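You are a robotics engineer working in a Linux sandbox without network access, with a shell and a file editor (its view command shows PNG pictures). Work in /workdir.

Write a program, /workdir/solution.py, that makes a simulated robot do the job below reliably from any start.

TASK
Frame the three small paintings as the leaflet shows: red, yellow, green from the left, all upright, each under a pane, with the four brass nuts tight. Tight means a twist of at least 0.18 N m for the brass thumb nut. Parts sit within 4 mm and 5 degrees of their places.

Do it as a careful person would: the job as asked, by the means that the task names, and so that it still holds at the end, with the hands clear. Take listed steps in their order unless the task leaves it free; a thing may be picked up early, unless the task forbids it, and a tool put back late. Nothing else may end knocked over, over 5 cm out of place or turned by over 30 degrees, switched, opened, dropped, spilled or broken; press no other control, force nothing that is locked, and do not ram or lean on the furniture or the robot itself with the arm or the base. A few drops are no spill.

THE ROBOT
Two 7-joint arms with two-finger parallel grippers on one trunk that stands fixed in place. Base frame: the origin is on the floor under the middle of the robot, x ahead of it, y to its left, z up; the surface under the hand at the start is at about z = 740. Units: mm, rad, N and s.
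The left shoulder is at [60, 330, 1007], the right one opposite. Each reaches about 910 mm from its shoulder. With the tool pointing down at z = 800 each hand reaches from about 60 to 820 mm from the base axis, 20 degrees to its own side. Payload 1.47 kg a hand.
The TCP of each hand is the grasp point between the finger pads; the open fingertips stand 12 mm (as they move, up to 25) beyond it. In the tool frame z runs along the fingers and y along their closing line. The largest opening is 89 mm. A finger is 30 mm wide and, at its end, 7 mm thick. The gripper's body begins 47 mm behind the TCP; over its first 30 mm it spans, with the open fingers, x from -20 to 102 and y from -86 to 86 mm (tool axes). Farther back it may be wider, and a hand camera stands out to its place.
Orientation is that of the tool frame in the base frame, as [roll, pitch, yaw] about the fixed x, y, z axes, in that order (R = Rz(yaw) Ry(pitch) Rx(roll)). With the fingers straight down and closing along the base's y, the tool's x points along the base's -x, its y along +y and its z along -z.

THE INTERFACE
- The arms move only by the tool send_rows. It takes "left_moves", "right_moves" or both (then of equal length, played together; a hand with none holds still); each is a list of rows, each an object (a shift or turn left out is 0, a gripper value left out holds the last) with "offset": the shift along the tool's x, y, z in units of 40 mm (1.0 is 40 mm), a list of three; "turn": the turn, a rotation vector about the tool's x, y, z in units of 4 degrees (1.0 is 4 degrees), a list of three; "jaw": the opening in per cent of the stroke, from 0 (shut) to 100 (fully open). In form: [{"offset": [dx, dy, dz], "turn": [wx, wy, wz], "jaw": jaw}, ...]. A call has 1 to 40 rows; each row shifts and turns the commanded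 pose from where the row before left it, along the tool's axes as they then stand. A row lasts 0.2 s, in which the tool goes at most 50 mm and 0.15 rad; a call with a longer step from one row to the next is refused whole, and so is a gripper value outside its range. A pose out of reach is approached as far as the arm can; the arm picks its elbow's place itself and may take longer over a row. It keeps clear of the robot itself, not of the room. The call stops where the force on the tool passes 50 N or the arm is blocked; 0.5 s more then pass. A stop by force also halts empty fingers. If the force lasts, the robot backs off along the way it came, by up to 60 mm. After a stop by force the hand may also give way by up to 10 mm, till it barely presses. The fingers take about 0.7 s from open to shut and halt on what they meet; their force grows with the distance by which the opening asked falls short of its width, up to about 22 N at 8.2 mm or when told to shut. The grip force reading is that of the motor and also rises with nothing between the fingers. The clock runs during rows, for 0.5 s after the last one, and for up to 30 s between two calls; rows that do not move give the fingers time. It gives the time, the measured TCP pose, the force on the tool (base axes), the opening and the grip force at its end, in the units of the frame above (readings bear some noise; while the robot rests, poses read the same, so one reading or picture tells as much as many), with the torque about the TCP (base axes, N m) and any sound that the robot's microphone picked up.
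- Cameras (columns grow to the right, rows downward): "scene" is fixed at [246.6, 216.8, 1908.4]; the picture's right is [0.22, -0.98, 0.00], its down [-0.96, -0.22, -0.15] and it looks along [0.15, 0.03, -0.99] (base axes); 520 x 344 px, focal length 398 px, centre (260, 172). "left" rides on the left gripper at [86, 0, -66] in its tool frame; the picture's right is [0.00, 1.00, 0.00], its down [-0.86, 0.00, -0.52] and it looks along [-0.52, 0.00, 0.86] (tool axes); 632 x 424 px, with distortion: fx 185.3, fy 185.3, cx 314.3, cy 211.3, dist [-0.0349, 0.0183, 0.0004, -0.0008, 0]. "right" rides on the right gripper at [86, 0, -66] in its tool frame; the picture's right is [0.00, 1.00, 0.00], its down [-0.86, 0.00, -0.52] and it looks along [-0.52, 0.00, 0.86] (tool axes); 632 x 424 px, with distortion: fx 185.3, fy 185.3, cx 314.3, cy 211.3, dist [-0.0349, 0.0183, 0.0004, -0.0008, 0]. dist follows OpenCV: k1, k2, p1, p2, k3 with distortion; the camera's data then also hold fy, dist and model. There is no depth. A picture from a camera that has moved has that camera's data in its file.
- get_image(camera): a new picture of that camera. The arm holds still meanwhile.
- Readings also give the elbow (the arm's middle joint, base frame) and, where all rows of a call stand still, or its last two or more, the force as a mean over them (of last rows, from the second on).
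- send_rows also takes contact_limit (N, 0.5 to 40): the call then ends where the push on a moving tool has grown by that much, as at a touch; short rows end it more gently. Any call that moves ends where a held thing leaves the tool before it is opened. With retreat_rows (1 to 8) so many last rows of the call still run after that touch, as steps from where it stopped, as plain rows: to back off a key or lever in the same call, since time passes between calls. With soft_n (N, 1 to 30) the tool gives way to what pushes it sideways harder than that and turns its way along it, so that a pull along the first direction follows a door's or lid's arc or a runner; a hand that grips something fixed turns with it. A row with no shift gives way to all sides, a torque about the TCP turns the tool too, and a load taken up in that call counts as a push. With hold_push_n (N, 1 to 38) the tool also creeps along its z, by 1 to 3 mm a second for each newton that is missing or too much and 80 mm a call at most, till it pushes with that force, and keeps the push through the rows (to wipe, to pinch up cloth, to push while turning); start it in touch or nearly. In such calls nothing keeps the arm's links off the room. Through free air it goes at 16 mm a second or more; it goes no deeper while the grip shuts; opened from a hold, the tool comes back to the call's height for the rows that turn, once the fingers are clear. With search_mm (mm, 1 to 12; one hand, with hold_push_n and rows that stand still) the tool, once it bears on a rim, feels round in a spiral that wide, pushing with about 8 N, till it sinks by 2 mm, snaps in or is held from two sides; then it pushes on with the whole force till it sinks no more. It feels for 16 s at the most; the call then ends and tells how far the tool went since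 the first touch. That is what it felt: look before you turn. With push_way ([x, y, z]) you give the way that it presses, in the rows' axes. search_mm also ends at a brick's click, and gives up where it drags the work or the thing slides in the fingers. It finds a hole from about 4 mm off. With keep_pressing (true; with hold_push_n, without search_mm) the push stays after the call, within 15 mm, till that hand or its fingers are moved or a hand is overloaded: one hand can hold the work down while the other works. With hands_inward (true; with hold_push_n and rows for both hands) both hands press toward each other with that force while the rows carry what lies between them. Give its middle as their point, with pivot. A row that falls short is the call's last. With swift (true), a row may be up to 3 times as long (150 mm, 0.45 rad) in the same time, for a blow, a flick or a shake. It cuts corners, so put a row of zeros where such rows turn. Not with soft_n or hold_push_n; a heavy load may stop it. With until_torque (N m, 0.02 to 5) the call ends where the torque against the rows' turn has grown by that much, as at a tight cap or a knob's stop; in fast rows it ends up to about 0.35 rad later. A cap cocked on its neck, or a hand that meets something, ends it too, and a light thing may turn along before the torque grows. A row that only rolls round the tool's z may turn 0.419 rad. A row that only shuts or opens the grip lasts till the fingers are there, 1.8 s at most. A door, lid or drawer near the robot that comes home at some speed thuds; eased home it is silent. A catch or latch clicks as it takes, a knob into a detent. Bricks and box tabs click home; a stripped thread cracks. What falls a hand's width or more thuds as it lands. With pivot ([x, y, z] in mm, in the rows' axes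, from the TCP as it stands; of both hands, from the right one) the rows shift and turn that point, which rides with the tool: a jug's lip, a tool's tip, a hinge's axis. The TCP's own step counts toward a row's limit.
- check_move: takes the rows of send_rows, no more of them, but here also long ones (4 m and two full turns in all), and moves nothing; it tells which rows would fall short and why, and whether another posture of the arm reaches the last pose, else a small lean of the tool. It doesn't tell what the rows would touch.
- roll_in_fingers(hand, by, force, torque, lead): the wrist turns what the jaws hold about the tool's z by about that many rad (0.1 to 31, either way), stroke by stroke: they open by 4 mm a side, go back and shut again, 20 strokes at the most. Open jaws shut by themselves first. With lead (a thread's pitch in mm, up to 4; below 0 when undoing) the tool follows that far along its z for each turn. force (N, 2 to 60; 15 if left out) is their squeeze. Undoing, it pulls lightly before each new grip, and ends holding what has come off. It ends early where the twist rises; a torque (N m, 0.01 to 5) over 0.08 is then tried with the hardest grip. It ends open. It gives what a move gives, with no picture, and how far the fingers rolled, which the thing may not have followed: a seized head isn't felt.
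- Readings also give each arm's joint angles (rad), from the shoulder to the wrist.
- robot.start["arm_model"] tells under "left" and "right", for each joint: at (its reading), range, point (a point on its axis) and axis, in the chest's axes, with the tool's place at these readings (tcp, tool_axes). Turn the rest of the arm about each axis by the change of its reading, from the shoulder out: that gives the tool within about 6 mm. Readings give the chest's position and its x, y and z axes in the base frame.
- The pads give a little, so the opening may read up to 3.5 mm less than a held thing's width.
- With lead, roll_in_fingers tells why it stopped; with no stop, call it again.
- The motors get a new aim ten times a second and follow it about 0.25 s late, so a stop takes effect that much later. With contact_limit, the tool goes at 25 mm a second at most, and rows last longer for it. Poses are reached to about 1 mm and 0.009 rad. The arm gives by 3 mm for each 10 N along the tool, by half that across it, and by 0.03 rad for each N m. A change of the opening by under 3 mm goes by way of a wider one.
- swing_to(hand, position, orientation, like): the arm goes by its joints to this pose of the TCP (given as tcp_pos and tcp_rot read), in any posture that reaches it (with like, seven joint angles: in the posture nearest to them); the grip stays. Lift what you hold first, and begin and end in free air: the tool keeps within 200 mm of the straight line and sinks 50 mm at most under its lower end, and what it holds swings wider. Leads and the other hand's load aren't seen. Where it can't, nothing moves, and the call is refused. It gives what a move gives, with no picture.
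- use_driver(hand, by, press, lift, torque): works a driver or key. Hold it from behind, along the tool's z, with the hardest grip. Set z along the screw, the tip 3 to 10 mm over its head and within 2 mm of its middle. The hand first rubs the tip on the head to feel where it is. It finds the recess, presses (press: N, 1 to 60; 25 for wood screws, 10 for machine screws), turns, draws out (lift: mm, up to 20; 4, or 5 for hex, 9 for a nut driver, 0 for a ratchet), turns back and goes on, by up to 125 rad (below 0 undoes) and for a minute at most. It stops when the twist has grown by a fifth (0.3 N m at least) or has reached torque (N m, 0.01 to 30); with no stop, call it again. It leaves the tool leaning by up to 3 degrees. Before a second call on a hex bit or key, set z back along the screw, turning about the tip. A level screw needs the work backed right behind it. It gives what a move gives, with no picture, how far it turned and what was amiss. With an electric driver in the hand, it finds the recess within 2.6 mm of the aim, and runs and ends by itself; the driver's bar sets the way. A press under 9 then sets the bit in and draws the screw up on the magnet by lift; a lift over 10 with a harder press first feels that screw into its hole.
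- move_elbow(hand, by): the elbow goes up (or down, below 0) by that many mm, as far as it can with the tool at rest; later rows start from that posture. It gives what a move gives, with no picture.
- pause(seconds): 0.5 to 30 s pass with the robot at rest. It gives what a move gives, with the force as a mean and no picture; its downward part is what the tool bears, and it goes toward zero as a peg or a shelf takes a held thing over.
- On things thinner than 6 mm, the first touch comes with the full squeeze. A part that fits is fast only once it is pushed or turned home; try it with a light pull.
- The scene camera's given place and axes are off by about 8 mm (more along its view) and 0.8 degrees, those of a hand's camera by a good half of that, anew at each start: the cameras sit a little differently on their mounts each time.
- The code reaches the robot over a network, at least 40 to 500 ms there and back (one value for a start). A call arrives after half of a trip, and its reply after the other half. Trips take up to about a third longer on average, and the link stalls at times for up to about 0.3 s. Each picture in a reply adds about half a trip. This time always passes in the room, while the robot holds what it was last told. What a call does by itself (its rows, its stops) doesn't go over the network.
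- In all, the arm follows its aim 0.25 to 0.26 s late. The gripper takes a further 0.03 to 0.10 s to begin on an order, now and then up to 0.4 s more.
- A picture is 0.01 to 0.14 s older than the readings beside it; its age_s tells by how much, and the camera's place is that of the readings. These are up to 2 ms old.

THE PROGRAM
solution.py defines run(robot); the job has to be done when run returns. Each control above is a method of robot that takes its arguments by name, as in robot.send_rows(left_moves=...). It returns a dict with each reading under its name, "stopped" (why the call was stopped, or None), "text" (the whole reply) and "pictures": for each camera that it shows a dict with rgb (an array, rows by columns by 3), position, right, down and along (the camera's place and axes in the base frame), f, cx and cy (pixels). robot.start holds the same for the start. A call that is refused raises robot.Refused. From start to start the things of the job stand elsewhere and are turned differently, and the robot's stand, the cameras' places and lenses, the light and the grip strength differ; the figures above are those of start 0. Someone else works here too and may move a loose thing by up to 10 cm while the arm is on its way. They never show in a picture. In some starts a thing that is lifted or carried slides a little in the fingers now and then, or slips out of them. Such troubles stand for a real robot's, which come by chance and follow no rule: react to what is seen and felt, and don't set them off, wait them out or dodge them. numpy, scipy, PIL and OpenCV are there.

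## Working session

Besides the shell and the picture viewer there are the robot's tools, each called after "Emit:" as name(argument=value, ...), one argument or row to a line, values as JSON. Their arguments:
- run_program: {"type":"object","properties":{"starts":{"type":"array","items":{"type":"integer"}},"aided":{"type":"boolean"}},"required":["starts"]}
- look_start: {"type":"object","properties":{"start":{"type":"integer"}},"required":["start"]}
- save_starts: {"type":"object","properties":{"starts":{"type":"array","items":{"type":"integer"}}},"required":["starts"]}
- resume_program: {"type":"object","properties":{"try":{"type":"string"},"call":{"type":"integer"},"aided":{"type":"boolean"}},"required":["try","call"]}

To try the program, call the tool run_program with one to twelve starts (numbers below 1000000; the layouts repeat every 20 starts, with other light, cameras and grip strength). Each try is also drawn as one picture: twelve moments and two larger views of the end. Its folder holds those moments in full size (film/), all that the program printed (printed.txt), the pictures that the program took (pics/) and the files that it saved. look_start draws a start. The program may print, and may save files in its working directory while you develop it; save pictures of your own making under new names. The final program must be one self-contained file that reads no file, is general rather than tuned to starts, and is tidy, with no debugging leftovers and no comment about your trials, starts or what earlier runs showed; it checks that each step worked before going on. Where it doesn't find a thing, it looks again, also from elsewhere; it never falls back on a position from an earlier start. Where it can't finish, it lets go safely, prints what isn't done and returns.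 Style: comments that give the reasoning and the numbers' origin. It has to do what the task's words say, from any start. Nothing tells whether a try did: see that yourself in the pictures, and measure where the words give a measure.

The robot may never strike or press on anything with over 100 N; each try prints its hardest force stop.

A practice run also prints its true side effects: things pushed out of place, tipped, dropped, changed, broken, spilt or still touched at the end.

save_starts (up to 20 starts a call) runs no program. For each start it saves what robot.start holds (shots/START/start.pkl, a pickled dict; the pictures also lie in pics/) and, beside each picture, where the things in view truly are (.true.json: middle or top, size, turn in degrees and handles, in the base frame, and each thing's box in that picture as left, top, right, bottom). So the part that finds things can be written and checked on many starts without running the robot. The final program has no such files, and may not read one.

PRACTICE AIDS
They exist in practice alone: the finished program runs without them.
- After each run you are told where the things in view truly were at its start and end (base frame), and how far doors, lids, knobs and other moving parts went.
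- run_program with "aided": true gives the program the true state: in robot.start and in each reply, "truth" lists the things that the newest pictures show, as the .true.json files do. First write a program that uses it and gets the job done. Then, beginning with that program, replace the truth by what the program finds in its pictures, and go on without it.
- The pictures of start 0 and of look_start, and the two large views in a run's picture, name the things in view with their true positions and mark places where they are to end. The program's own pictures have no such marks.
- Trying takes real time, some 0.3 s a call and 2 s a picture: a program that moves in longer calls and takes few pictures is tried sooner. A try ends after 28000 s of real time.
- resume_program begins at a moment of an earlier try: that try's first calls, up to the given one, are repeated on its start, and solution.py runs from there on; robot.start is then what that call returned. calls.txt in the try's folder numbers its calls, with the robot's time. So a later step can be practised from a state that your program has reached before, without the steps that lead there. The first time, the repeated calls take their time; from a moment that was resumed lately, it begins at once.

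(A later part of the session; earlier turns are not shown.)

View /workdir/view/t.png

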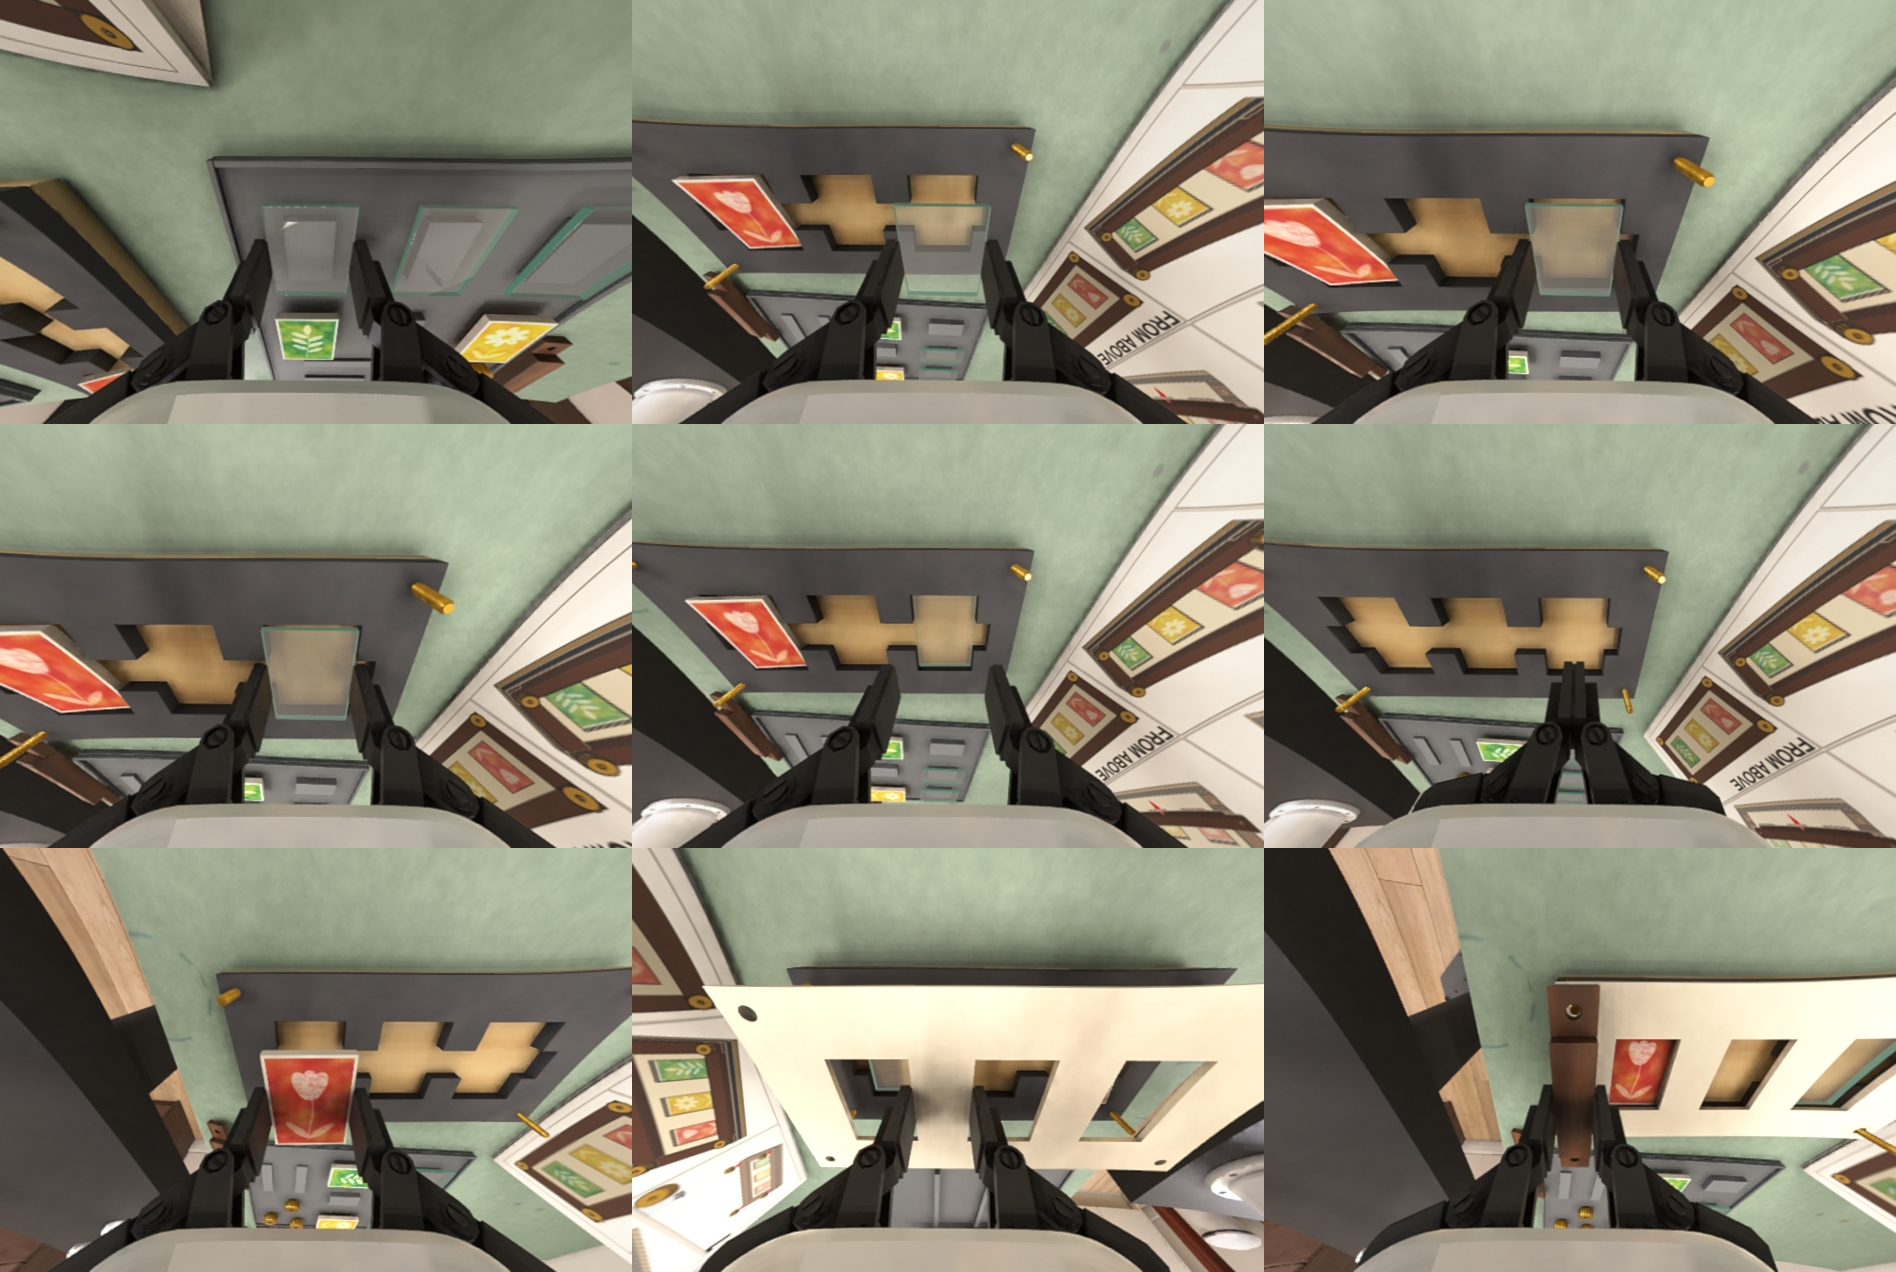

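```bash
cd /workdir; df -h . | tail -1; ls runs/006_start0/pics | head -4; cat runs/006_start0/pics/$(ls runs/006_start0/pics | grep json | head -1); python -c "
import pickle,numpy as np
np.set_printoptions(precision=2,suppress=True,linewidth=200)
d=pickle.load(open('shots/0/start.pkl','rb'))
print(d.keys())
for s in('left','right'):
    print(d['arm_model'][s])
for n in range(20):
    d=pickle.load(open(f'shots/{n}/start.pkl','rb'))
    print(n,*[(np.round(d[s+'_tcp_pos']).tolist(),np.round(d[s+'_tcp_rot'],2).tolist(),d[s+'_joint angles'][6],d[s+'_joint angles'][2]) for s in('left','right')],d['chest position'])
"
```

```text
/dev/vda        252G  1.7G   80G   2% /
000_left.json
000_left.png
000_right.json
000_right.png
{"position": [322.1, 214.8, 1105.8], "right": [0.0003, 1.0, 0.0002], "down": [0.8559, -0.0004, 0.5172], "along": [0.5172, 0.0001, -0.8559], "f": 185.3, "cx": 314.3, "cy": 211.3, "fy": 185.3, "dist": [-0.0349, 0.0183, 0.0004, -0.0008, 0], "model": "radial", "age_s": 0.02}dict_keys(['stopped', 'text', 'clock', 'left_tcp_pos', 'left_tcp_rot', 'left_wrist_force', 'left_torque', 'left_width', 'left_gripper_force', 'left_joint angles', 'left_elbow', 'right_tcp_pos', 'right_tcp_rot', 'right_wrist_force', 'right_torque', 'right_width', 'right_gripper_force', 'right_joint angles', 'right_elbow', 'chest position', 'chest axes', 'pictures', 'arm_model'])
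{'at': [0.65624, -0.39532, -0.28397, 2.20522, -0.1117, 1.31895, -2.7201], 'range': [[-3.05433, 3.05433], [-2.02458, 2.05949], [-3.05433, 3.05433], [-0.05236, 3.15905], [-3.05433, 3.05433], [-1.65806, 3.10669], [-3.05433, 3.05433]], 'point': [[60.0, 330.0, 0.0], [60.0, 330.0, 0.0], [-29.4, 398.9, 270.4], [16.4, 382.1, 289.8], [340.2, 246.6, 279.1], [340.2, 246.6, 279.1], [409.6, 215.5, 182.1]], 'axis': [[0.0, 0.0, -1.0], [0.6102, 0.7922, 0.0], [0.3051, -0.235, -0.9229], [0.3809, 0.9183, -0.1079], [-0.8839, 0.3959, 0.2492], [0.4088, 0.9126, 0.0], [-0.0001, 0.0001, 1.0]], 'slides': [False, False, False, False, False, False, False], 'tcp': [409.6, 215.5, 32.3], 'tool_axes': [[-1.0, -0.0004, -0.0001], [-0.0004, 1.0, -0.0001], [0.0001, -0.0001, -1.0]]}
{'at': [1.41546, -0.52168, -0.80303, 2.01167, -0.36792, 1.51337, -2.43596], 'range': [[-3.05433, 3.05433], [-2.02458, 2.05949], [-3.05433, 3.05433], [-0.05236, 3.15905], [-3.05433, 3.05433], [-1.65806, 3.10669], [-3.05433, 3.05433]], 'point': [[60.0, -330.0, 0.0], [60.0, -330.0, 0.0], [37.4, -474.3, 254.0], [79.6, -448.9, 272.2], [361.1, -245.6, 324.9], [361.1, -245.6, 324.9], [419.0, -196.3, 227.9]], 'axis': [[0.0, 0.0, 1.0], [-0.988, 0.1547, 0.0], [-0.0771, -0.4924, 0.867], [-0.5897, 0.7237, 0.3585], [0.7599, 0.6475, -0.057], [-0.6486, 0.7611, -0.0005], [0.0007, -0.0001, -1.0]], 'slides': [False, False, False, False, False, False, False], 'tcp': [419.1, -196.3, 78.1], 'tool_axes': [[-1.0, -0.0001, -0.0007], [-0.0001, 1.0, -0.0001], [0.0007, -0.0001, -1.0]]}
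0 ([410.0, 216.0, 1039.0], [-3.14, 0.0, 3.14], -2.719, -0.284) ([419.0, -196.0, 1085.0], [-3.14, 0.0, 3.14], -2.436, -0.803) [-0.1, 0.0, 1007.0]
1 ([447.0, 119.0, 1030.0], [3.14, 0.0, -3.14], -2.62, -0.202) ([412.0, -210.0, 1071.0], [-3.14, 0.0, 3.14], -2.428, -0.791) [-0.1, -0.1, 1007.0]
2 ([432.0, 166.0, 1005.0], [3.14, 0.0, 3.14], -2.674, -0.246) ([457.0, -231.0, 1015.0], [-3.14, 0.0, -3.14], -2.389, -1.094) [0.0, 0.3, 1007.0]
3 ([425.0, 183.0, 1066.0], [3.14, 0.0, 3.14], -2.69, -0.251) ([438.0, -233.0, 992.0], [-3.14, 0.0, -3.14], -2.421, -1.021) [-0.0, -0.2, 1007.0]
4 ([454.0, 89.0, 997.0], [3.14, 0.0, 3.14], -2.594, 0.054) ([382.0, -262.0, 1094.0], [3.14, 0.0, -3.14], -2.429, -0.702) [0.1, 0.0, 1007.1]
5 ([424.0, 187.0, 1032.0], [3.14, 0.0, -3.14], -2.691, -0.264) ([391.0, -247.0, 1052.0], [3.14, 0.0, 3.14], -2.421, -0.754) [0.1, 0.1, 1007.0]
6 ([440.0, 142.0, 1040.0], [-3.14, 0.0, 3.14], -2.644, -0.225) ([435.0, -160.0, 1061.0], [-3.14, 0.0, 3.14], -2.438, -0.881) [0.0, 0.2, 1007.0]
7 ([511.0, 93.0, 993.0], [3.14, 0.0, -3.14], -2.616, 0.438) ([450.0, -346.0, 1056.0], [-3.14, 0.0, 3.14], 2.751, 0.85) [0.1, -0.1, 1007.0]
8 ([409.0, 217.0, 1094.0], [-3.14, 0.0, 3.14], -2.637, -0.475) ([416.0, -202.0, 1071.0], [3.14, 0.0, 3.14], -2.428, -0.803) [-0.2, -0.0, 1007.1]
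9 ([436.0, 156.0, 996.0], [3.14, 0.0, -3.14], -2.663, -0.236) ([408.0, -219.0, 1026.0], [3.14, 0.0, 3.14], -2.403, -0.829) [-0.1, 0.0, 1007.1]
10 ([390.0, 31.0, 1065.0], [3.14, 0.0, -3.14], -2.421, 0.155) ([385.0, -258.0, 1094.0], [-3.14, 0.0, 3.14], -2.429, -0.709) [-0.1, -0.1, 1006.9]
11 ([444.0, 210.0, 1008.0], [3.14, 0.0, 3.14], -2.775, -0.272) ([419.0, -196.0, 1010.0], [-3.14, 0.0, -3.14], -2.419, -0.869) [-0.2, 0.0, 1007.1]
12 ([418.0, 265.0, 1032.0], [-3.14, 0.0, 3.14], -2.669, -0.658) ([453.0, -95.0, 1053.0], [3.14, 0.0, 3.14], -2.604, 0.005) [-0.1, 0.0, 1006.9]
13 ([420.0, 195.0, 1088.0], [-3.14, 0.0, -3.14], -2.705, -0.251) ([429.0, -175.0, 1056.0], [3.14, 0.0, -3.14], -2.428, -0.862) [-0.0, -0.2, 1007.0]
14 ([445.0, 128.0, 1042.0], [3.14, 0.0, -3.14], -2.602, -0.4) ([421.0, -191.0, 1086.0], [-3.14, 0.0, -3.14], -2.436, -0.812) [-0.1, 0.2, 1007.1]
15 ([414.0, 206.0, 1032.0], [-3.14, 0.0, -3.14], -2.71, -0.281) ([438.0, -150.0, 1012.0], [3.14, 0.0, -3.14], -2.466, -0.894) [0.1, 0.0, 1006.9]
16 ([430.0, 172.0, 1059.0], [-3.14, 0.0, -3.14], -2.676, -0.246) ([402.0, -230.0, 1058.0], [3.14, 0.0, -3.14], -2.423, -0.771) [0.1, -0.0, 1007.0]
17 ([444.0, 130.0, 1010.0], [3.14, 0.0, -3.14], -2.623, -0.29) ([411.0, -213.0, 1031.0], [3.14, 0.0, 3.14], -2.405, -0.833) [-0.1, -0.0, 1007.0]
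18 ([428.0, 175.0, 1063.0], [3.14, 0.0, -3.14], -2.681, -0.248) ([422.0, -190.0, 1061.0], [3.14, 0.0, -3.14], -2.426, -0.833) [-0.1, -0.0, 1007.1]
19 ([424.0, 185.0, 1084.0], [-3.14, 0.0, -3.14], -2.695, -0.246) ([426.0, -182.0, 1066.0], [-3.14, 0.0, -3.14], -2.429, -0.841) [-0.1, 0.2, 1006.9]
```

```bash
cd /workdir; cat > solution.py <<'EOF'
import numpy as np, pickle
from scipy.spatial.transform import Rotation as Rot
np.set_printoptions(precision=2,suppress=True,linewidth=200)
DOWN=np.diag([-1.,1,-1])
def rz(a): return Rot.from_euler('z',a,degrees=True).as_matrix()
def tiltof(R):
    z=R[:,2]; ax=np.cross([0,0,-1],z); s=np.linalg.norm(ax)
    v=ax/s*np.arctan2(s,-z[2]) if s>1e-9 else np.zeros(3)
    Y=Rot.from_rotvec(-v).as_matrix()@R@DOWN
    return v,np.degrees(np.arctan2(Y[1,0],Y[0,0]))
class Hand:
    def __init__(s,robot,side):
        s.r=robot; s.side=side; s.last=robot.start; s.sh=np.array([60,330 if side=='left' else -330,1007.])
        s.p,s.R=s.pose(); y=tiltof(s.R)[1]
        w=s.az(s.p)+180+np.degrees(s.last[side+'_joint angles'][6])*(1 if side=='left' else -1)
        s.yaw=y+360*round((w-y)/360)
    def az(s,p): return np.degrees(np.arctan2(p[1]-s.sh[1],p[0]-s.sh[0]))
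    def pose(s): return np.array(s.last[s.side+'_tcp_pos']), Rot.from_euler('xyz',s.last[s.side+'_tcp_rot']).as_matrix()
    def reach(s,p,R):
        d=p-247*R[:,2]-s.sh; a=d@R[:,2]; r=np.linalg.norm(d-a*R[:,2]); return np.hypot(r-76,a)
    def rows(s,p,R):
        v0,_=tiltof(s.R); v1,y=tiltof(R); y=s.az(p)+(y-s.az(p))%360
        n=int(max(1,np.ceil(np.linalg.norm(p-s.p)/48),np.ceil((abs(y-s.yaw)+np.degrees(np.linalg.norm(v1-v0)))/8.4)))
        rows=[]; Rc=s.R
        for i in range(n):
            t=(i+1)/n; Rn=Rot.from_rotvec(v0+(v1-v0)*t).as_matrix()@rz(s.yaw+(y-s.yaw)*t)@DOWN
            rows.append({'offset':list(Rc.T@(p-s.p)/n/40),'turn':list(np.degrees(Rot.from_matrix(Rc.T@Rn).as_rotvec())/4)}); Rc=Rn
        s.p,s.R,s.yaw=p,R,y
        return rows
    def go(s,p,R):
        rows=s.rows(np.array(p,float),R)
        for i in range(0,len(rows),40): s.last=s.r.send_rows(**{s.side+'_moves':rows[i:i+40]})
        q,Q=s.pose(); e=q-s.p
        if np.linalg.norm(e)>3 or s.last['stopped']: print(s.side,'ERR',p,e,s.last['stopped'],s.last[s.side+'_joint angles'])
        if np.linalg.norm(e)>5: s.p,s.R=q,Q
    def pic(s,name):
        r=s.r.get_image(camera=s.side); p=dict(r['pictures'][s.side]); p.pop('rgb')
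        LOG.append(dict(name=name,side=s.side,pic=p,truth=r.get('truth'),read={k:v for k,v in s.last.items() if k.startswith(s.side)},wrist=s.yaw-s.az(s.p)))
    def look(s,name,c,yaw,off,tilt=(0,0,0)):
        R=Rot.from_rotvec(np.radians(tilt)).as_matrix()@rz(yaw)@DOWN
        p=np.array(c,float)+R@np.array([off[0],off[1],-off[2]])
        for k in range(30):
            if s.reach(p,R)<632: break
            u=p-s.sh; u[2]=0; p=p-10*u/np.linalg.norm(u)
        s.go(p,R); s.pic(name)
LOG=[]
def run(robot):
    T=robot.start['truth']; L,R=Hand(robot,'left'),Hand(robot,'right')
    get=lambda n:[t for t in T if t['name']==n]
    R.go([480,-330,1005],rz(270)@DOWN); R.pic('survey')
    L.go([480,560,1005],rz(90)@DOWN); L.pic('survey')
    L.go([480,200,1005],rz(90)@DOWN); L.pic('survey')
    f=get('frame back')[0]; c=np.array([*f['centre'][:2],764])
    for yaw,tilt in((90,(0,0,0)),(135,(25,0,0)),(180,(0,-25,0)),(270,(0,0,0))): L.look('cal',c,yaw,(-20,0,110),tilt)
    norm=lambda y:(y-90)%180+90
    L.look('frame back',c,norm(f['yaw']+90),(-30,0,110))
    m=get('window mount')[0]; L.look('window mount',m['centre'],norm(m['yaw']+90),(-30,0,110))
    for t in get('long frame rail'):
        for dy in(-70,70): L.look(t['name'],t['centre'],norm(t['yaw']),(20,dy,130))
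    L.go([330,560,980],rz(180)@DOWN)
    R.go([480,20,1005],rz(270)@DOWN); R.pic('survey')
    c=np.array(get('red painting')[0]['centre'])
    for yaw,tilt in((270,(0,0,0)),(225,(-25,0,0)),(180,(0,-25,0)),(90,(0,0,0))): R.look('cal',c,yaw,(-20,0,100),tilt)
    for n in('green painting','yellow painting'):
        t=get(n)[0]; R.look(n,t['centre'],norm(t['yaw']+90),(-30,0,75))
    for t in sorted(get('acrylic pane'),key=lambda t:t['centre'][1])[::2]:
        for dy in(-55,55): R.look(t['name'],t['centre'],norm(t['yaw']+90),(-40,dy,75))
    for t in get('short frame rail'):
        for dy in(-55,55): R.look(t['name'],t['centre'],norm(t['yaw']),(-20,dy,85))
    for t in sorted(get('brass thumb nut'),key=lambda t:-t['tilt']-t['centre'][0]*-.001)[:2]:
        for dy in(-50,50): R.look(t['name'],t['centre'],180,(-40,dy,70))
    pickle.dump(dict(log=LOG,truth=T),open('log.pkl','wb'))
    print('clock',R.last['clock'],R.last['right_joint angles'],L.last['left_joint angles'])
EOF
```

```text
(no output)
```

Emit:
run_program(
  starts=[1,3,4,7,10,13,15,16],
  aided=true,
)

```text
start 1: the program ran to its end; ended at 86 s after 65 calls; force stops 0; side effects: none; picture: runs/008_start1/film.png
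truly, at the start (base frame, mm): frame back middle [640.0, 126.0, 765.0], turned -90.0 degrees; red painting middle [585.0, -175.0, 757.0], turned -90.0 degrees; acrylic pane middle [690.0, -88.0, 756.0], turned -90.0 degrees; yellow painting middle [585.0, -262.0, 757.0], turned -90.0 degrees; acrylic pane middle [690.0, -175.0, 756.0], turned -90.0 degrees; green painting middle [585.0, -88.0, 757.0], turned -90.0 degrees; acrylic pane middle [690.0, -262.0, 756.0], turned -90.0 degrees; window mount middle [585.0, 403.0, 756.0], turned 0.0 degrees; short frame rail middle [578.0, -344.0, 747.0], turned -2.0 degrees; long frame rail middle [585.0, 510.0, 761.0], turned 0.0 degrees; short frame rail middle [442.0, 153.0, 747.0], turned 61.0 degrees; long frame rail middle [521.0, 610.0, 754.0], turned 11.0 degrees; brass thumb nut middle [507.0, -230.0, 753.0], turned 90.0 degrees; brass thumb nut middle [507.0, -282.0, 753.0], turned 90.0 degrees; brass thumb nut middle [393.0, -201.0, 747.0], turned -42.0 degrees; brass thumb nut middle [469.0, -358.0, 747.0], turned 131.0 degrees
truly, at the end (base frame, mm): frame back middle [640.0, 126.0, 765.0], turned -90.0 degrees; red painting middle [585.0, -175.0, 757.0], turned -90.0 degrees; acrylic pane middle [690.0, -88.0, 756.0], turned -90.0 degrees; yellow painting middle [585.0, -262.0, 757.0], turned -90.0 degrees; acrylic pane middle [690.0, -175.0, 756.0], turned -90.0 degrees; green painting middle [585.0, -88.0, 757.0], turned -90.0 degrees; acrylic pane middle [690.0, -262.0, 756.0], turned -90.0 degrees; window mount middle [585.0, 403.0, 756.0], turned 0.0 degrees; short frame rail middle [578.0, -344.0, 747.0], turned -2.0 degrees; long frame rail middle [585.0, 510.0, 761.0], turned 0.0 degrees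; short frame rail middle [442.0, 153.0, 747.0], turned 61.0 degrees; long frame rail middle [521.0, 610.0, 754.0], turned 11.0 degrees; brass thumb nut middle [507.0, -230.0, 753.0], turned 90.0 degrees; brass thumb nut middle [507.0, -282.0, 753.0], turned 90.0 degrees; brass thumb nut middle [393.0, -201.0, 747.0], turned -42.0 degrees; brass thumb nut middle [469.0, -358.0, 747.0], turned 131.0 degrees
left ERR [480, 200, 1005] [-0.3 -0.8  3. ] None [0.466, -0.126, -0.154, 2.059, -0.026, 1.208, -1.248]
left ERR [585. 433. 866.] [-0.5  1.6  3.1] None [0.141, 0.346, -0.372, 1.915, 0.161, 0.911, -1.881]
left ERR [527.28 682.53 884.  ] [2.62 0.47 2.6 ] None [-0.068, 0.585, -0.723, 1.63, 0.424, 1.094, -0.716]
left ERR [553.99 545.1  884.  ] [-1.09  1.    4.4 ] None [0.265, 0.407, -0.763, 1.873, 0.335, 0.993, -0.45]
right ERR [ 585. -195.  857.] [-2.8  2.8 -3.1] None [0.871, 0.454, -0.684, 1.897, 0.36, 0.916, -1.56]
right ERR [ 570.86 -145.56  853.61] [ 1.84 -1.64  3.69] None [1.222, 0.735, -0.927, 1.686, 0.18, 1.143, -0.483]
right ERR [ 524.61 -175.    839.18] [ 3.39 -1.1   2.42] None [1.587, 0.323, -1.148, 2.473, 0.539, 0.162, 0.002]
right ERR [ 585. -155.  857.] [ 3.2 -2.3  2.1] None [1.253, 0.787, -1.176, 1.785, 0.805, 1.141, 1.384]
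right ERR [555. -88. 832.] [ 4.1 -3.2  1.8] None [1.201, 0.628, -0.88, 1.836, 0.585, 0.96, 0.066]
right ERR [ 555. -262.  832.] [-1.1  4.4  2.9] None [1.091, 0.487, -1.011, 2.08, 0.548, 0.86, -0.236]
right ERR [ 650. -207.  831.] [-1.9 -3.8 -1.6] None [0.831, 0.77, -0.82, 1.606, 0.625, 1.052, -0.169]
right ERR [ 650. -317.  831.] [-0.1 -3.5 -1.5] None [0.688, 0.749, -0.852, 1.66, 0.641, 1.035, -0.37]
right ERR [650. -33. 831.] [ 2.  -2.7 -5.3] None [0.925, 0.962, -0.763, 1.239, 0.66, 1.189, 0.145]
right ERR [ 650. -143.  831.] [-1.9 -0.8  2.6] None [0.906, 0.815, -0.82, 1.515, 0.644, 1.096, -0.058]
right ERR [384.2  162.17 832.  ] [-2.   -0.97  4.7 ] None [1.504, 0.628, -0.627, 1.686, 0.435, 0.972, -0.349]
right ERR [ 353. -151.  817.] [-1.   0.7 -5.9] None [1.628, -0.262, -1.131, 2.679, -0.417, 0.616, 0.852]
right ERR [ 353. -251.  817.] [ 0.7 -2.7  1.6] None [1.234, -0.522, -1.077, 2.78, -0.698, 0.754, 0.77]
right ERR [ 429. -308.  817.] [ 4.3 -2.6  4.1] None [1.473, -0.377, -1.456, 2.552, -0.595, 0.721, 0.497]
right ERR [ 429. -408.  817.] [-3.3 -1.6  1.2] None [1.262, -0.459, -1.51, 2.536, -0.695, 0.768, 0.3]
clock 85.6 [1.262, -0.459, -1.51, 2.536, -0.695, 0.768, 0.3] [0.157, -0.567, -0.738, 2.382, -0.398, 1.222, -0.356]

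start 3: the program ran to its end; ended at 103 s after 65 calls; force stops 0; side effects: none; picture: runs/008_start3/film.png
truly, at the start (base frame, mm): frame back middle [587.0, 112.0, 765.0], turned 16.0 degrees; red painting middle [635.0, -175.0, 757.0], turned -90.0 degrees; acrylic pane middle [740.0, -88.0, 756.0], turned -90.0 degrees; yellow painting middle [635.0, -262.0, 757.0], turned -90.0 degrees; acrylic pane middle [740.0, -175.0, 756.0], turned -90.0 degrees; green painting middle [635.0, -88.0, 757.0], turned -90.0 degrees; acrylic pane middle [740.0, -262.0, 756.0], turned -90.0 degrees; window mount middle [632.0, 405.0, 756.0], turned -3.0 degrees; short frame rail middle [557.0, -120.0, 757.0], turned -90.0 degrees; long frame rail middle [637.0, 512.0, 761.0], turned -3.0 degrees; short frame rail middle [481.0, -82.0, 757.0], turned 86.0 degrees; long frame rail middle [649.0, 627.0, 753.0], turned -17.0 degrees; brass thumb nut middle [557.0, -230.0, 753.0], turned 90.0 degrees; brass thumb nut middle [673.0, -397.0, 747.0], turned 94.0 degrees; brass thumb nut middle [457.0, -264.0, 747.0], turned -25.0 degrees; brass thumb nut middle [529.0, -295.0, 753.0], turned -155.0 degrees
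truly, at the end (base frame, mm): frame back middle [587.0, 112.0, 765.0], turned 16.0 degrees; red painting middle [635.0, -175.0, 757.0], turned -90.0 degrees; acrylic pane middle [740.0, -88.0, 756.0], turned -90.0 degrees; yellow painting middle [635.0, -262.0, 757.0], turned -90.0 degrees; acrylic pane middle [740.0, -175.0, 756.0], turned -90.0 degrees; green painting middle [635.0, -88.0, 757.0], turned -90.0 degrees; acrylic pane middle [740.0, -262.0, 756.0], turned -90.0 degrees; window mount middle [632.0, 405.0, 756.0], turned -3.0 degrees; short frame rail middle [557.0, -120.0, 757.0], turned -90.0 degrees; long frame rail middle [637.0, 512.0, 761.0], turned -3.0 degrees; short frame rail middle [481.0, -82.0, 757.0], turned 86.0 degrees; long frame rail middle [649.0, 627.0, 753.0], turned -17.0 degrees; brass thumb nut middle [557.0, -230.0, 753.0], turned 90.0 degrees; brass thumb nut middle [673.0, -397.0, 747.0], turned 94.0 degrees; brass thumb nut middle [457.0, -264.0, 747.0], turned -25.0 degrees; brass thumb nut middle [529.0, -295.0, 753.0], turned -155.0 degrees
clock 102.7 [1.243, 0.393, -1.286, 2.349, 0.571, 0.761, -0.456] [-0.093, -0.478, -0.536, 2.389, -0.251, 1.182, -0.483]

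start 4: the program ran to its end; ended at 95 s after 65 calls; force stops 0; side effects: none; picture: runs/008_start4/film.png
truly, at the start (base frame, mm): frame back middle [442.0, 128.0, 765.0], turned 14.0 degrees; red painting middle [485.0, -225.0, 757.0], turned -90.0 degrees; acrylic pane middle [590.0, -138.0, 756.0], turned -90.0 degrees; yellow painting middle [485.0, -312.0, 757.0], turned -90.0 degrees; acrylic pane middle [590.0, -225.0, 756.0], turned -90.0 degrees; green painting middle [485.0, -138.0, 757.0], turned -90.0 degrees; acrylic pane middle [590.0, -312.0, 756.0], turned -90.0 degrees; window mount middle [471.0, 344.0, 756.0], turned 2.0 degrees; short frame rail middle [467.0, -36.0, 747.0], turned 158.0 degrees; long frame rail middle [412.0, 447.0, 761.0], turned 2.0 degrees; short frame rail middle [357.0, -118.0, 757.0], turned -96.0 degrees; long frame rail middle [531.0, 589.0, 747.0], turned -3.0 degrees; brass thumb nut middle [407.0, -280.0, 753.0], turned 90.0 degrees; brass thumb nut middle [533.0, -400.0, 747.0], turned 1.0 degrees; brass thumb nut middle [305.0, -312.0, 747.0], turned -40.0 degrees; brass thumb nut middle [325.0, -375.0, 750.0], turned -16.0 degrees
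truly, at the end (base frame, mm): frame back middle [442.0, 128.0, 765.0], turned 14.0 degrees; red painting middle [485.0, -225.0, 757.0], turned -90.0 degrees; acrylic pane middle [590.0, -138.0, 756.0], turned -90.0 degrees; yellow painting middle [485.0, -312.0, 757.0], turned -90.0 degrees; acrylic pane middle [590.0, -225.0, 756.0], turned -90.0 degrees; green painting middle [485.0, -138.0, 757.0], turned -90.0 degrees; acrylic pane middle [590.0, -312.0, 756.0], turned -90.0 degrees; window mount middle [471.0, 344.0, 756.0], turned 2.0 degrees; short frame rail middle [467.0, -36.0, 747.0], turned 158.0 degrees; long frame rail middle [412.0, 447.0, 761.0], turned 2.0 degrees; short frame rail middle [357.0, -118.0, 757.0], turned -96.0 degrees; long frame rail middle [531.0, 589.0, 747.0], turned -3.0 degrees; brass thumb nut middle [407.0, -280.0, 753.0], turned 90.0 degrees; brass thumb nut middle [533.0, -400.0, 747.0], turned 1.0 degrees; brass thumb nut middle [305.0, -312.0, 747.0], turned -40.0 degrees; brass thumb nut middle [325.0, -375.0, 750.0], turned -16.0 degrees
right ERR [550. -83. 831.] [ 0.5 -3.   2.9] None [1.112, 0.538, -0.735, 1.876, 0.454, 0.899, 0.161]
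clock 94.6 [0.426, -0.958, -0.834, 3.084, -0.799, 0.995, 0.372] [-0.225, -0.436, -0.417, 2.386, -0.188, 1.166, -0.532]

start 7: the program ran to its end; ended at 87 s after 65 calls; force stops 0; side effects: none; picture: runs/008_start7/film.png
truly, at the start (base frame, mm): frame back middle [575.0, 40.0, 765.0], turned -90.0 degrees; red painting middle [536.0, -266.0, 757.0], turned -88.0 degrees; acrylic pane middle [638.0, -175.0, 756.0], turned -88.0 degrees; yellow painting middle [539.0, -353.0, 757.0], turned -88.0 degrees; acrylic pane middle [641.0, -262.0, 756.0], turned -88.0 degrees; green painting middle [533.0, -179.0, 757.0], turned -88.0 degrees; acrylic pane middle [644.0, -349.0, 756.0], turned -88.0 degrees; window mount middle [540.0, 296.0, 756.0], turned 0.0 degrees; short frame rail middle [405.0, 46.0, 747.0], turned -5.0 degrees; long frame rail middle [600.0, 437.0, 760.0], turned 12.0 degrees; short frame rail middle [354.0, -147.0, 752.0], turned -91.0 degrees; long frame rail middle [500.0, 540.0, 747.0], turned 6.0 degrees; brass thumb nut middle [460.0, -324.0, 753.0], turned 92.0 degrees; brass thumb nut middle [565.0, -473.0, 747.0], turned 86.0 degrees; brass thumb nut middle [408.0, -326.0, 753.0], turned 92.0 degrees; brass thumb nut middle [449.0, -484.0, 747.0], turned -167.0 degrees
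truly, at the end (base frame, mm): frame back middle [575.0, 40.0, 765.0], turned -90.0 degrees; red painting middle [536.0, -266.0, 757.0], turned -88.0 degrees; acrylic pane middle [638.0, -175.0, 756.0], turned -88.0 degrees; yellow painting middle [539.0, -353.0, 757.0], turned -88.0 degrees; acrylic pane middle [641.0, -262.0, 756.0], turned -88.0 degrees; green painting middle [533.0, -179.0, 757.0], turned -88.0 degrees; acrylic pane middle [644.0, -349.0, 756.0], turned -88.0 degrees; window mount middle [540.0, 296.0, 756.0], turned 0.0 degrees; short frame rail middle [405.0, 46.0, 747.0], turned -5.0 degrees; long frame rail middle [600.0, 437.0, 760.0], turned 12.0 degrees; short frame rail middle [354.0, -147.0, 752.0], turned -91.0 degrees; long frame rail middle [500.0, 540.0, 747.0], turned 6.0 degrees; brass thumb nut middle [460.0, -324.0, 753.0], turned 92.0 degrees; brass thumb nut middle [565.0, -473.0, 747.0], turned 86.0 degrees; brass thumb nut middle [408.0, -326.0, 753.0], turned 92.0 degrees; brass thumb nut middle [449.0, -484.0, 747.0], turned -167.0 degrees
left ERR [480, 200, 1005] [-2.8 -0.2 -1.5] None [-0.045, -0.14, 0.33, 2.08, 0.045, 1.192, -1.307]
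left ERR [575.  60. 874.] [ 0.7 -2.2 -2.2] None [0.115, 0.51, 0.445, 1.686, -0.253, 1.004, -0.925]
left ERR [512.57 611.71 877.  ] [-2.57  2.89  0.4 ] None [-0.408, 0.307, -0.169, 1.92, 0.066, 0.92, -0.499]
left ERR [330, 560, 980] [-2.1 -0.7 -2.3] None [-0.398, -0.422, -0.274, 2.405, -0.122, 1.145, -0.6]
right ERR [480, 20, 1005] [-2.6  0.3 -1.9] None [0.068, 0.305, 0.737, 1.635, -0.213, 1.286, -0.726]
right ERR [ 536. -286.  857.] [ 1.4  3.9 -2.4] None [-0.363, 0.208, 0.475, 2.159, -0.131, 0.806, -1.377]
right ERR [ 596.1  -121.43  831.  ] [ 2.9   1.43 -2.8 ] None [0.042, 0.552, 0.384, 1.745, -0.253, 0.895, 0.503]
right ERR [ 599.94 -231.36  831.  ] [-1.14  2.36 -1.9 ] None [-0.14, 0.45, 0.356, 1.892, -0.202, 0.834, 0.286]
right ERR [380.28  -7.05 832.  ] [-0.58  1.95 -2.9 ] None [0.265, 0.19, 0.532, 2.276, -0.147, 0.705, 0.988]
right ERR [ 298.66 -166.04  837.  ] [-0.36  2.54 -2.4 ] None [0.335, -0.403, 0.302, 2.845, 0.192, 0.689, -1.082]
clock 86.4 [-0.398, 0.051, -0.131, 2.478, 0.023, 0.613, -0.546] [-0.398, -0.422, -0.274, 2.405, -0.122, 1.145, -0.6]

start 10: the program ran to its end; ended at 92 s after 65 calls; force stops 0; side effects: none; picture: runs/008_start10/film.png
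truly, at the start (base frame, mm): frame back middle [656.0, 113.0, 765.0], turned -4.0 degrees; red painting middle [635.0, -275.0, 757.0], turned -90.0 degrees; acrylic pane middle [740.0, -188.0, 756.0], turned -90.0 degrees; yellow painting middle [635.0, -362.0, 757.0], turned -90.0 degrees; acrylic pane middle [740.0, -275.0, 756.0], turned -90.0 degrees; green painting middle [635.0, -188.0, 757.0], turned -90.0 degrees; acrylic pane middle [740.0, -362.0, 756.0], turned -90.0 degrees; window mount middle [635.0, 303.0, 756.0], turned 0.0 degrees; short frame rail middle [546.0, -434.0, 747.0], turned -1.0 degrees; long frame rail middle [473.0, 109.0, 752.0], turned 90.0 degrees; short frame rail middle [672.0, -99.0, 753.0], turned 150.0 degrees; long frame rail middle [635.0, 462.0, 761.0], turned 0.0 degrees; brass thumb nut middle [557.0, -330.0, 753.0], turned 90.0 degrees; brass thumb nut middle [557.0, -382.0, 753.0], turned 90.0 degrees; brass thumb nut middle [505.0, -330.0, 753.0], turned 90.0 degrees; brass thumb nut middle [442.0, -336.0, 747.0], turned -57.0 degrees
truly, at the end (base frame, mm): frame back middle [656.0, 113.0, 765.0], turned -4.0 degrees; red painting middle [635.0, -275.0, 757.0], turned -90.0 degrees; acrylic pane middle [740.0, -188.0, 756.0], turned -90.0 degrees; yellow painting middle [635.0, -362.0, 757.0], turned -90.0 degrees; acrylic pane middle [740.0, -275.0, 756.0], turned -90.0 degrees; green painting middle [635.0, -188.0, 757.0], turned -90.0 degrees; acrylic pane middle [740.0, -362.0, 756.0], turned -90.0 degrees; window mount middle [635.0, 303.0, 756.0], turned 0.0 degrees; short frame rail middle [546.0, -434.0, 747.0], turned -1.0 degrees; long frame rail middle [473.0, 109.0, 752.0], turned 90.0 degrees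; short frame rail middle [672.0, -99.0, 753.0], turned 150.0 degrees; long frame rail middle [635.0, 462.0, 761.0], turned 0.0 degrees; brass thumb nut middle [557.0, -330.0, 753.0], turned 90.0 degrees; brass thumb nut middle [557.0, -382.0, 753.0], turned 90.0 degrees; brass thumb nut middle [505.0, -330.0, 753.0], turned 90.0 degrees; brass thumb nut middle [442.0, -336.0, 747.0], turned -57.0 degrees
left ERR [656. 133. 874.] [1.9 1.1 2.2] None [0.3, 0.625, 0.023, 1.429, -0.019, 1.086, -1.244]
left ERR [655. 392. 891.] [-2.1  2.2  0.7] None [0.138, 0.506, -0.305, 1.6, 0.171, 1.058, -0.22]
right ERR [ 700. -133.  831.] [ 3.4 -0.6 -1.4] None [0.738, 1.014, -0.791, 1.141, 0.691, 1.243, -0.014]
right ERR [ 465. -280.  823.] [-0.3 -2.1  3.2] None [1.916, -0.141, -1.806, 2.454, -0.225, 0.663, 0.29]
clock 91.3 [1.712, -0.15, -1.848, 2.452, -0.232, 0.658, 0.049] [-0.112, -0.469, -0.515, 2.388, -0.243, 1.18, -0.485]

start 13: the program ran to its end; ended at 89 s after 65 calls; force stops 0; side effects: none; picture: runs/008_start13/film.png
truly, at the start (base frame, mm): frame back middle [626.0, 187.0, 765.0], turned -91.0 degrees; red painting middle [585.0, -125.0, 757.0], turned -90.0 degrees; acrylic pane middle [690.0, -38.0, 756.0], turned -90.0 degrees; yellow painting middle [585.0, -212.0, 757.0], turned -90.0 degrees; acrylic pane middle [690.0, -125.0, 756.0], turned -90.0 degrees; green painting middle [585.0, -38.0, 757.0], turned -90.0 degrees; acrylic pane middle [690.0, -212.0, 756.0], turned -90.0 degrees; window mount middle [580.0, 455.0, 756.0], turned 3.0 degrees; short frame rail middle [466.0, -54.0, 757.0], turned -80.0 degrees; long frame rail middle [575.0, 561.0, 761.0], turned 3.0 degrees; short frame rail middle [479.0, 123.0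, 747.0], turned 102.0 degrees; long frame rail middle [540.0, 696.0, 748.0], turned -16.0 degrees; brass thumb nut middle [507.0, -180.0, 753.0], turned 90.0 degrees; brass thumb nut middle [500.0, -319.0, 747.0], turned 91.0 degrees; brass thumb nut middle [393.0, -199.0, 747.0], turned 73.0 degrees; brass thumb nut middle [421.0, -275.0, 750.0], turned 69.0 degrees
truly, at the end (base frame, mm): frame back middle [626.0, 187.0, 765.0], turned -91.0 degrees; red painting middle [585.0, -125.0, 757.0], turned -90.0 degrees; acrylic pane middle [690.0, -38.0, 756.0], turned -90.0 degrees; yellow painting middle [585.0, -212.0, 757.0], turned -90.0 degrees; acrylic pane middle [690.0, -125.0, 756.0], turned -90.0 degrees; green painting middle [585.0, -38.0, 757.0], turned -90.0 degrees; acrylic pane middle [690.0, -212.0, 756.0], turned -90.0 degrees; window mount middle [580.0, 455.0, 756.0], turned 3.0 degrees; short frame rail middle [466.0, -54.0, 757.0], turned -80.0 degrees; long frame rail middle [575.0, 561.0, 761.0], turned 3.0 degrees; short frame rail middle [479.0, 123.0, 747.0], turned 102.0 degrees; long frame rail middle [540.0, 696.0, 748.0], turned -16.0 degrees; brass thumb nut middle [507.0, -180.0, 753.0], turned 90.0 degrees; brass thumb nut middle [500.0, -319.0, 747.0], turned 91.0 degrees; brass thumb nut middle [393.0, -199.0, 747.0], turned 73.0 degrees; brass thumb nut middle [421.0, -275.0, 750.0], turned 69.0 degrees
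clock 88.3 [2.539, 0.426, -2.18, 2.791, 0.564, 0.689, -0.136] [0.045, -0.522, -0.648, 2.389, -0.328, 1.194, -0.414]

start 15: the program ran to its end; ended at 91 s after 65 calls; force stops 0; side effects: none; picture: runs/008_start15/film.png
truly, at the start (base frame, mm): frame back middle [572.0, 240.0, 765.0], turned -91.0 degrees; red painting middle [635.0, -75.0, 757.0], turned -90.0 degrees; acrylic pane middle [740.0, 12.0, 756.0], turned -90.0 degrees; yellow painting middle [635.0, -162.0, 757.0], turned -90.0 degrees; acrylic pane middle [740.0, -75.0, 756.0], turned -90.0 degrees; green painting middle [635.0, 12.0, 757.0], turned -90.0 degrees; acrylic pane middle [740.0, -162.0, 756.0], turned -90.0 degrees; window mount middle [627.0, 505.0, 756.0], turned 1.0 degrees; short frame rail middle [557.0, -20.0, 757.0], turned -90.0 degrees; long frame rail middle [625.0, 612.0, 761.0], turned 1.0 degrees; short frame rail middle [457.0, 95.0, 752.0], turned 93.0 degrees; long frame rail middle [713.0, 686.0, 759.0], turned -7.0 degrees; brass thumb nut middle [557.0, -130.0, 753.0], turned 90.0 degrees; brass thumb nut middle [596.0, -226.0, 750.0], turned -146.0 degrees; brass thumb nut middle [443.0, -90.0, 747.0], turned 77.0 degrees; brass thumb nut middle [661.0, -284.0, 747.0], turned -45.0 degrees
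truly, at the end (base frame, mm): frame back middle [572.0, 240.0, 765.0], turned -91.0 degrees; red painting middle [635.0, -75.0, 757.0], turned -90.0 degrees; acrylic pane middle [740.0, 12.0, 756.0], turned -90.0 degrees; yellow painting middle [635.0, -162.0, 757.0], turned -90.0 degrees; acrylic pane middle [740.0, -75.0, 756.0], turned -90.0 degrees; green painting middle [635.0, 12.0, 757.0], turned -90.0 degrees; acrylic pane middle [740.0, -162.0, 756.0], turned -90.0 degrees; window mount middle [627.0, 505.0, 756.0], turned 1.0 degrees; short frame rail middle [557.0, -20.0, 757.0], turned -90.0 degrees; long frame rail middle [625.0, 612.0, 761.0], turned 1.0 degrees; short frame rail middle [457.0, 95.0, 752.0], turned 93.0 degrees; long frame rail middle [713.0, 686.0, 759.0], turned -7.0 degrees; brass thumb nut middle [557.0, -130.0, 753.0], turned 90.0 degrees; brass thumb nut middle [596.0, -226.0, 750.0], turned -146.0 degrees; brass thumb nut middle [443.0, -90.0, 747.0], turned 77.0 degrees; brass thumb nut middle [661.0, -284.0, 747.0], turned -45.0 degrees
clock 90.6 [2.009, 0.105, -1.494, 2.522, 0.18, 0.618, 0.368] [0.096, -0.546, -0.686, 2.391, -0.358, 1.206, -0.384]

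start 16: the program ran to its end; ended at 98 s after 65 calls; force stops 0; side effects: none; picture: runs/008_start16/film.png
truly, at the start (base frame, mm): frame back middle [454.0, 109.0, 765.0], turned -179.0 degrees; red painting middle [423.0, -141.0, 757.0], turned -88.0 degrees; acrylic pane middle [524.0, -50.0, 756.0], turned -88.0 degrees; yellow painting middle [425.0, -228.0, 757.0], turned -88.0 degrees; acrylic pane middle [527.0, -137.0, 756.0], turned -88.0 degrees; green painting middle [420.0, -54.0, 757.0], turned -88.0 degrees; acrylic pane middle [530.0, -224.0, 756.0], turned -88.0 degrees; window mount middle [416.0, 401.0, 756.0], turned -2.0 degrees; short frame rail middle [343.0, -89.0, 757.0], turned -88.0 degrees; long frame rail middle [469.0, 643.0, 747.0], turned -178.0 degrees; short frame rail middle [318.0, -369.0, 747.0], turned -166.0 degrees; long frame rail middle [422.0, 560.0, 761.0], turned -2.0 degrees; brass thumb nut middle [346.0, -199.0, 753.0], turned 92.0 degrees; brass thumb nut middle [348.0, -251.0, 753.0], turned 92.0 degrees; brass thumb nut middle [294.0, -200.0, 753.0], turned 92.0 degrees; brass thumb nut middle [255.0, -305.0, 747.0], turned -85.0 degrees
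truly, at the end (base frame, mm): frame back middle [454.0, 109.0, 765.0], turned -179.0 degrees; red painting middle [423.0, -141.0, 757.0], turned -88.0 degrees; acrylic pane middle [524.0, -50.0, 756.0], turned -88.0 degrees; yellow painting middle [425.0, -228.0, 757.0], turned -88.0 degrees; acrylic pane middle [527.0, -137.0, 756.0], turned -88.0 degrees; green painting middle [420.0, -54.0, 757.0], turned -88.0 degrees; acrylic pane middle [530.0, -224.0, 756.0], turned -88.0 degrees; window mount middle [416.0, 401.0, 756.0], turned -2.0 degrees; short frame rail middle [343.0, -89.0, 757.0], turned -88.0 degrees; long frame rail middle [469.0, 643.0, 747.0], turned -178.0 degrees; short frame rail middle [318.0, -369.0, 747.0], turned -166.0 degrees; long frame rail middle [422.0, 560.0, 761.0], turned -2.0 degrees; brass thumb nut middle [346.0, -199.0, 753.0], turned 92.0 degrees; brass thumb nut middle [348.0, -251.0, 753.0], turned 92.0 degrees; brass thumb nut middle [294.0, -200.0, 753.0], turned 92.0 degrees; brass thumb nut middle [255.0, -305.0, 747.0], turned -85.0 degrees
clock 97.6 [1.396, -1.56, -1.213, 2.998, -1.215, 1.606, 1.262] [-0.192, -0.449, -0.456, 2.396, -0.204, 1.162, -0.524]
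```

```bash
ls /workdir/runs
```

```text
002_start1
003_start0
004_start0
005_start0
006_start0
007_start0
008_start1
008_start10
008_start13
008_start15
008_start16
008_start3
008_start4
008_start7
```

```bash
cd /workdir
cat > dev/data.py <<'EOF'
import pickle,glob,cv2,numpy as np
def load(s,run='008'):
    d=pickle.load(open(f'runs/{run}_start{s}/log.pkl','rb'))
    fs=[f for f in sorted(glob.glob(f'runs/{run}_start{s}/pics/*.png')) if '/000_' not in f]
    assert len(fs)==len(d['log']),(len(fs),len(d['log']))
    for f,l in zip(fs,d['log']): l['pic']['rgb']=cv2.imread(f)[:,:,::-1].copy()
    return d['log'],d['truth']
STARTS=[1,3,4,7,10,13,15,16]
EOF
python -c "
import sys; sys.path.insert(0,'dev')
from data import *; from cam0 import *
for s in STARTS:
    L,T=load(s)
    for side in('left','right'):
        o=[]
        for l in L:
            if l['side']!=side: continue
            R=Rot.from_euler('xyz',l['read'][side+'_tcp_rot']).as_matrix()
            o.append(np.array(l['pic']['position'])-l['read'][side+'_tcp_pos']-R@[86.4,0,-66.4])
        o=np.array(o); print(s,side,np.median(o,0),o.std(0),abs(o-np.median(o,0)).max(0))
ims=[]
for s in (1,10,15):
    L,T=load(s); ims.append(np.hstack([l['pic']['rgb'][:300,60:572] for l in L if l['name']=='survey']))
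for s in (3,7):
    L,T=load(s); ims.append(np.hstack([l['pic']['rgb'][:300,60:572] for l in L if l['name']=='cal'][1:7:][:2]+[l['pic']['rgb'][:300,60:572] for l in L if l['name']=='cal'][5:7]))
cv2.imwrite('view/t.png',np.vstack(ims)[:,:,::-1])
"
```

```text
1 left [1.531 0.18  0.064] [0.341 0.546 0.222] [1.049 1.233 0.417]
1 right [-0.497 -0.217 -0.086] [0.26  0.415 0.327] [0.512 1.001 0.741]
3 left [0.707 0.984 0.   ] [0.448 0.309 0.398] [1.354 0.663 0.773]
3 right [-0.043 -0.483  0.023] [0.428 0.391 0.278] [1.392 1.038 0.649]
4 left [-0.177  0.917  0.007] [0.365 0.396 0.32 ] [0.875 1.278 0.893]
4 right [ 0.279 -0.192  0.035] [0.33  0.342 0.378] [0.841 0.684 1.035]
7 left [-0.991 -0.219 -0.057] [0.389 0.309 0.326] [0.879 0.671 0.946]
7 right [ 0.315  0.056 -0.037] [0.319 0.665 0.243] [0.764 1.941 0.597]
10 left [-0.745  0.849  0.08 ] [0.432 0.456 0.262] [1.389 1.152 0.58 ]
10 right [ 0.302 -0.207  0.   ] [0.367 0.723 0.275] [1.092 2.801 0.685]
13 left [-1.135 -0.791  0.262] [0.554 0.803 0.373] [1.689 2.281 0.832]
13 right [0.275 0.398 0.073] [0.316 0.408 0.273] [0.663 1.    0.7  ]
15 left [-0.201  1.14  -0.058] [0.323 0.552 0.142] [0.873 1.704 0.3  ]
15 right [ 0.118 -0.285  0.023] [0.331 0.529 0.299] [0.951 1.221 0.65 ]
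16 left [-0.509  1.1    0.121] [0.376 0.331 0.204] [0.701 0.639 0.497]
16 right [ 0.449 -0.233  0.072] [0.381 0.371 0.184] [0.895 0.966 0.448]
```

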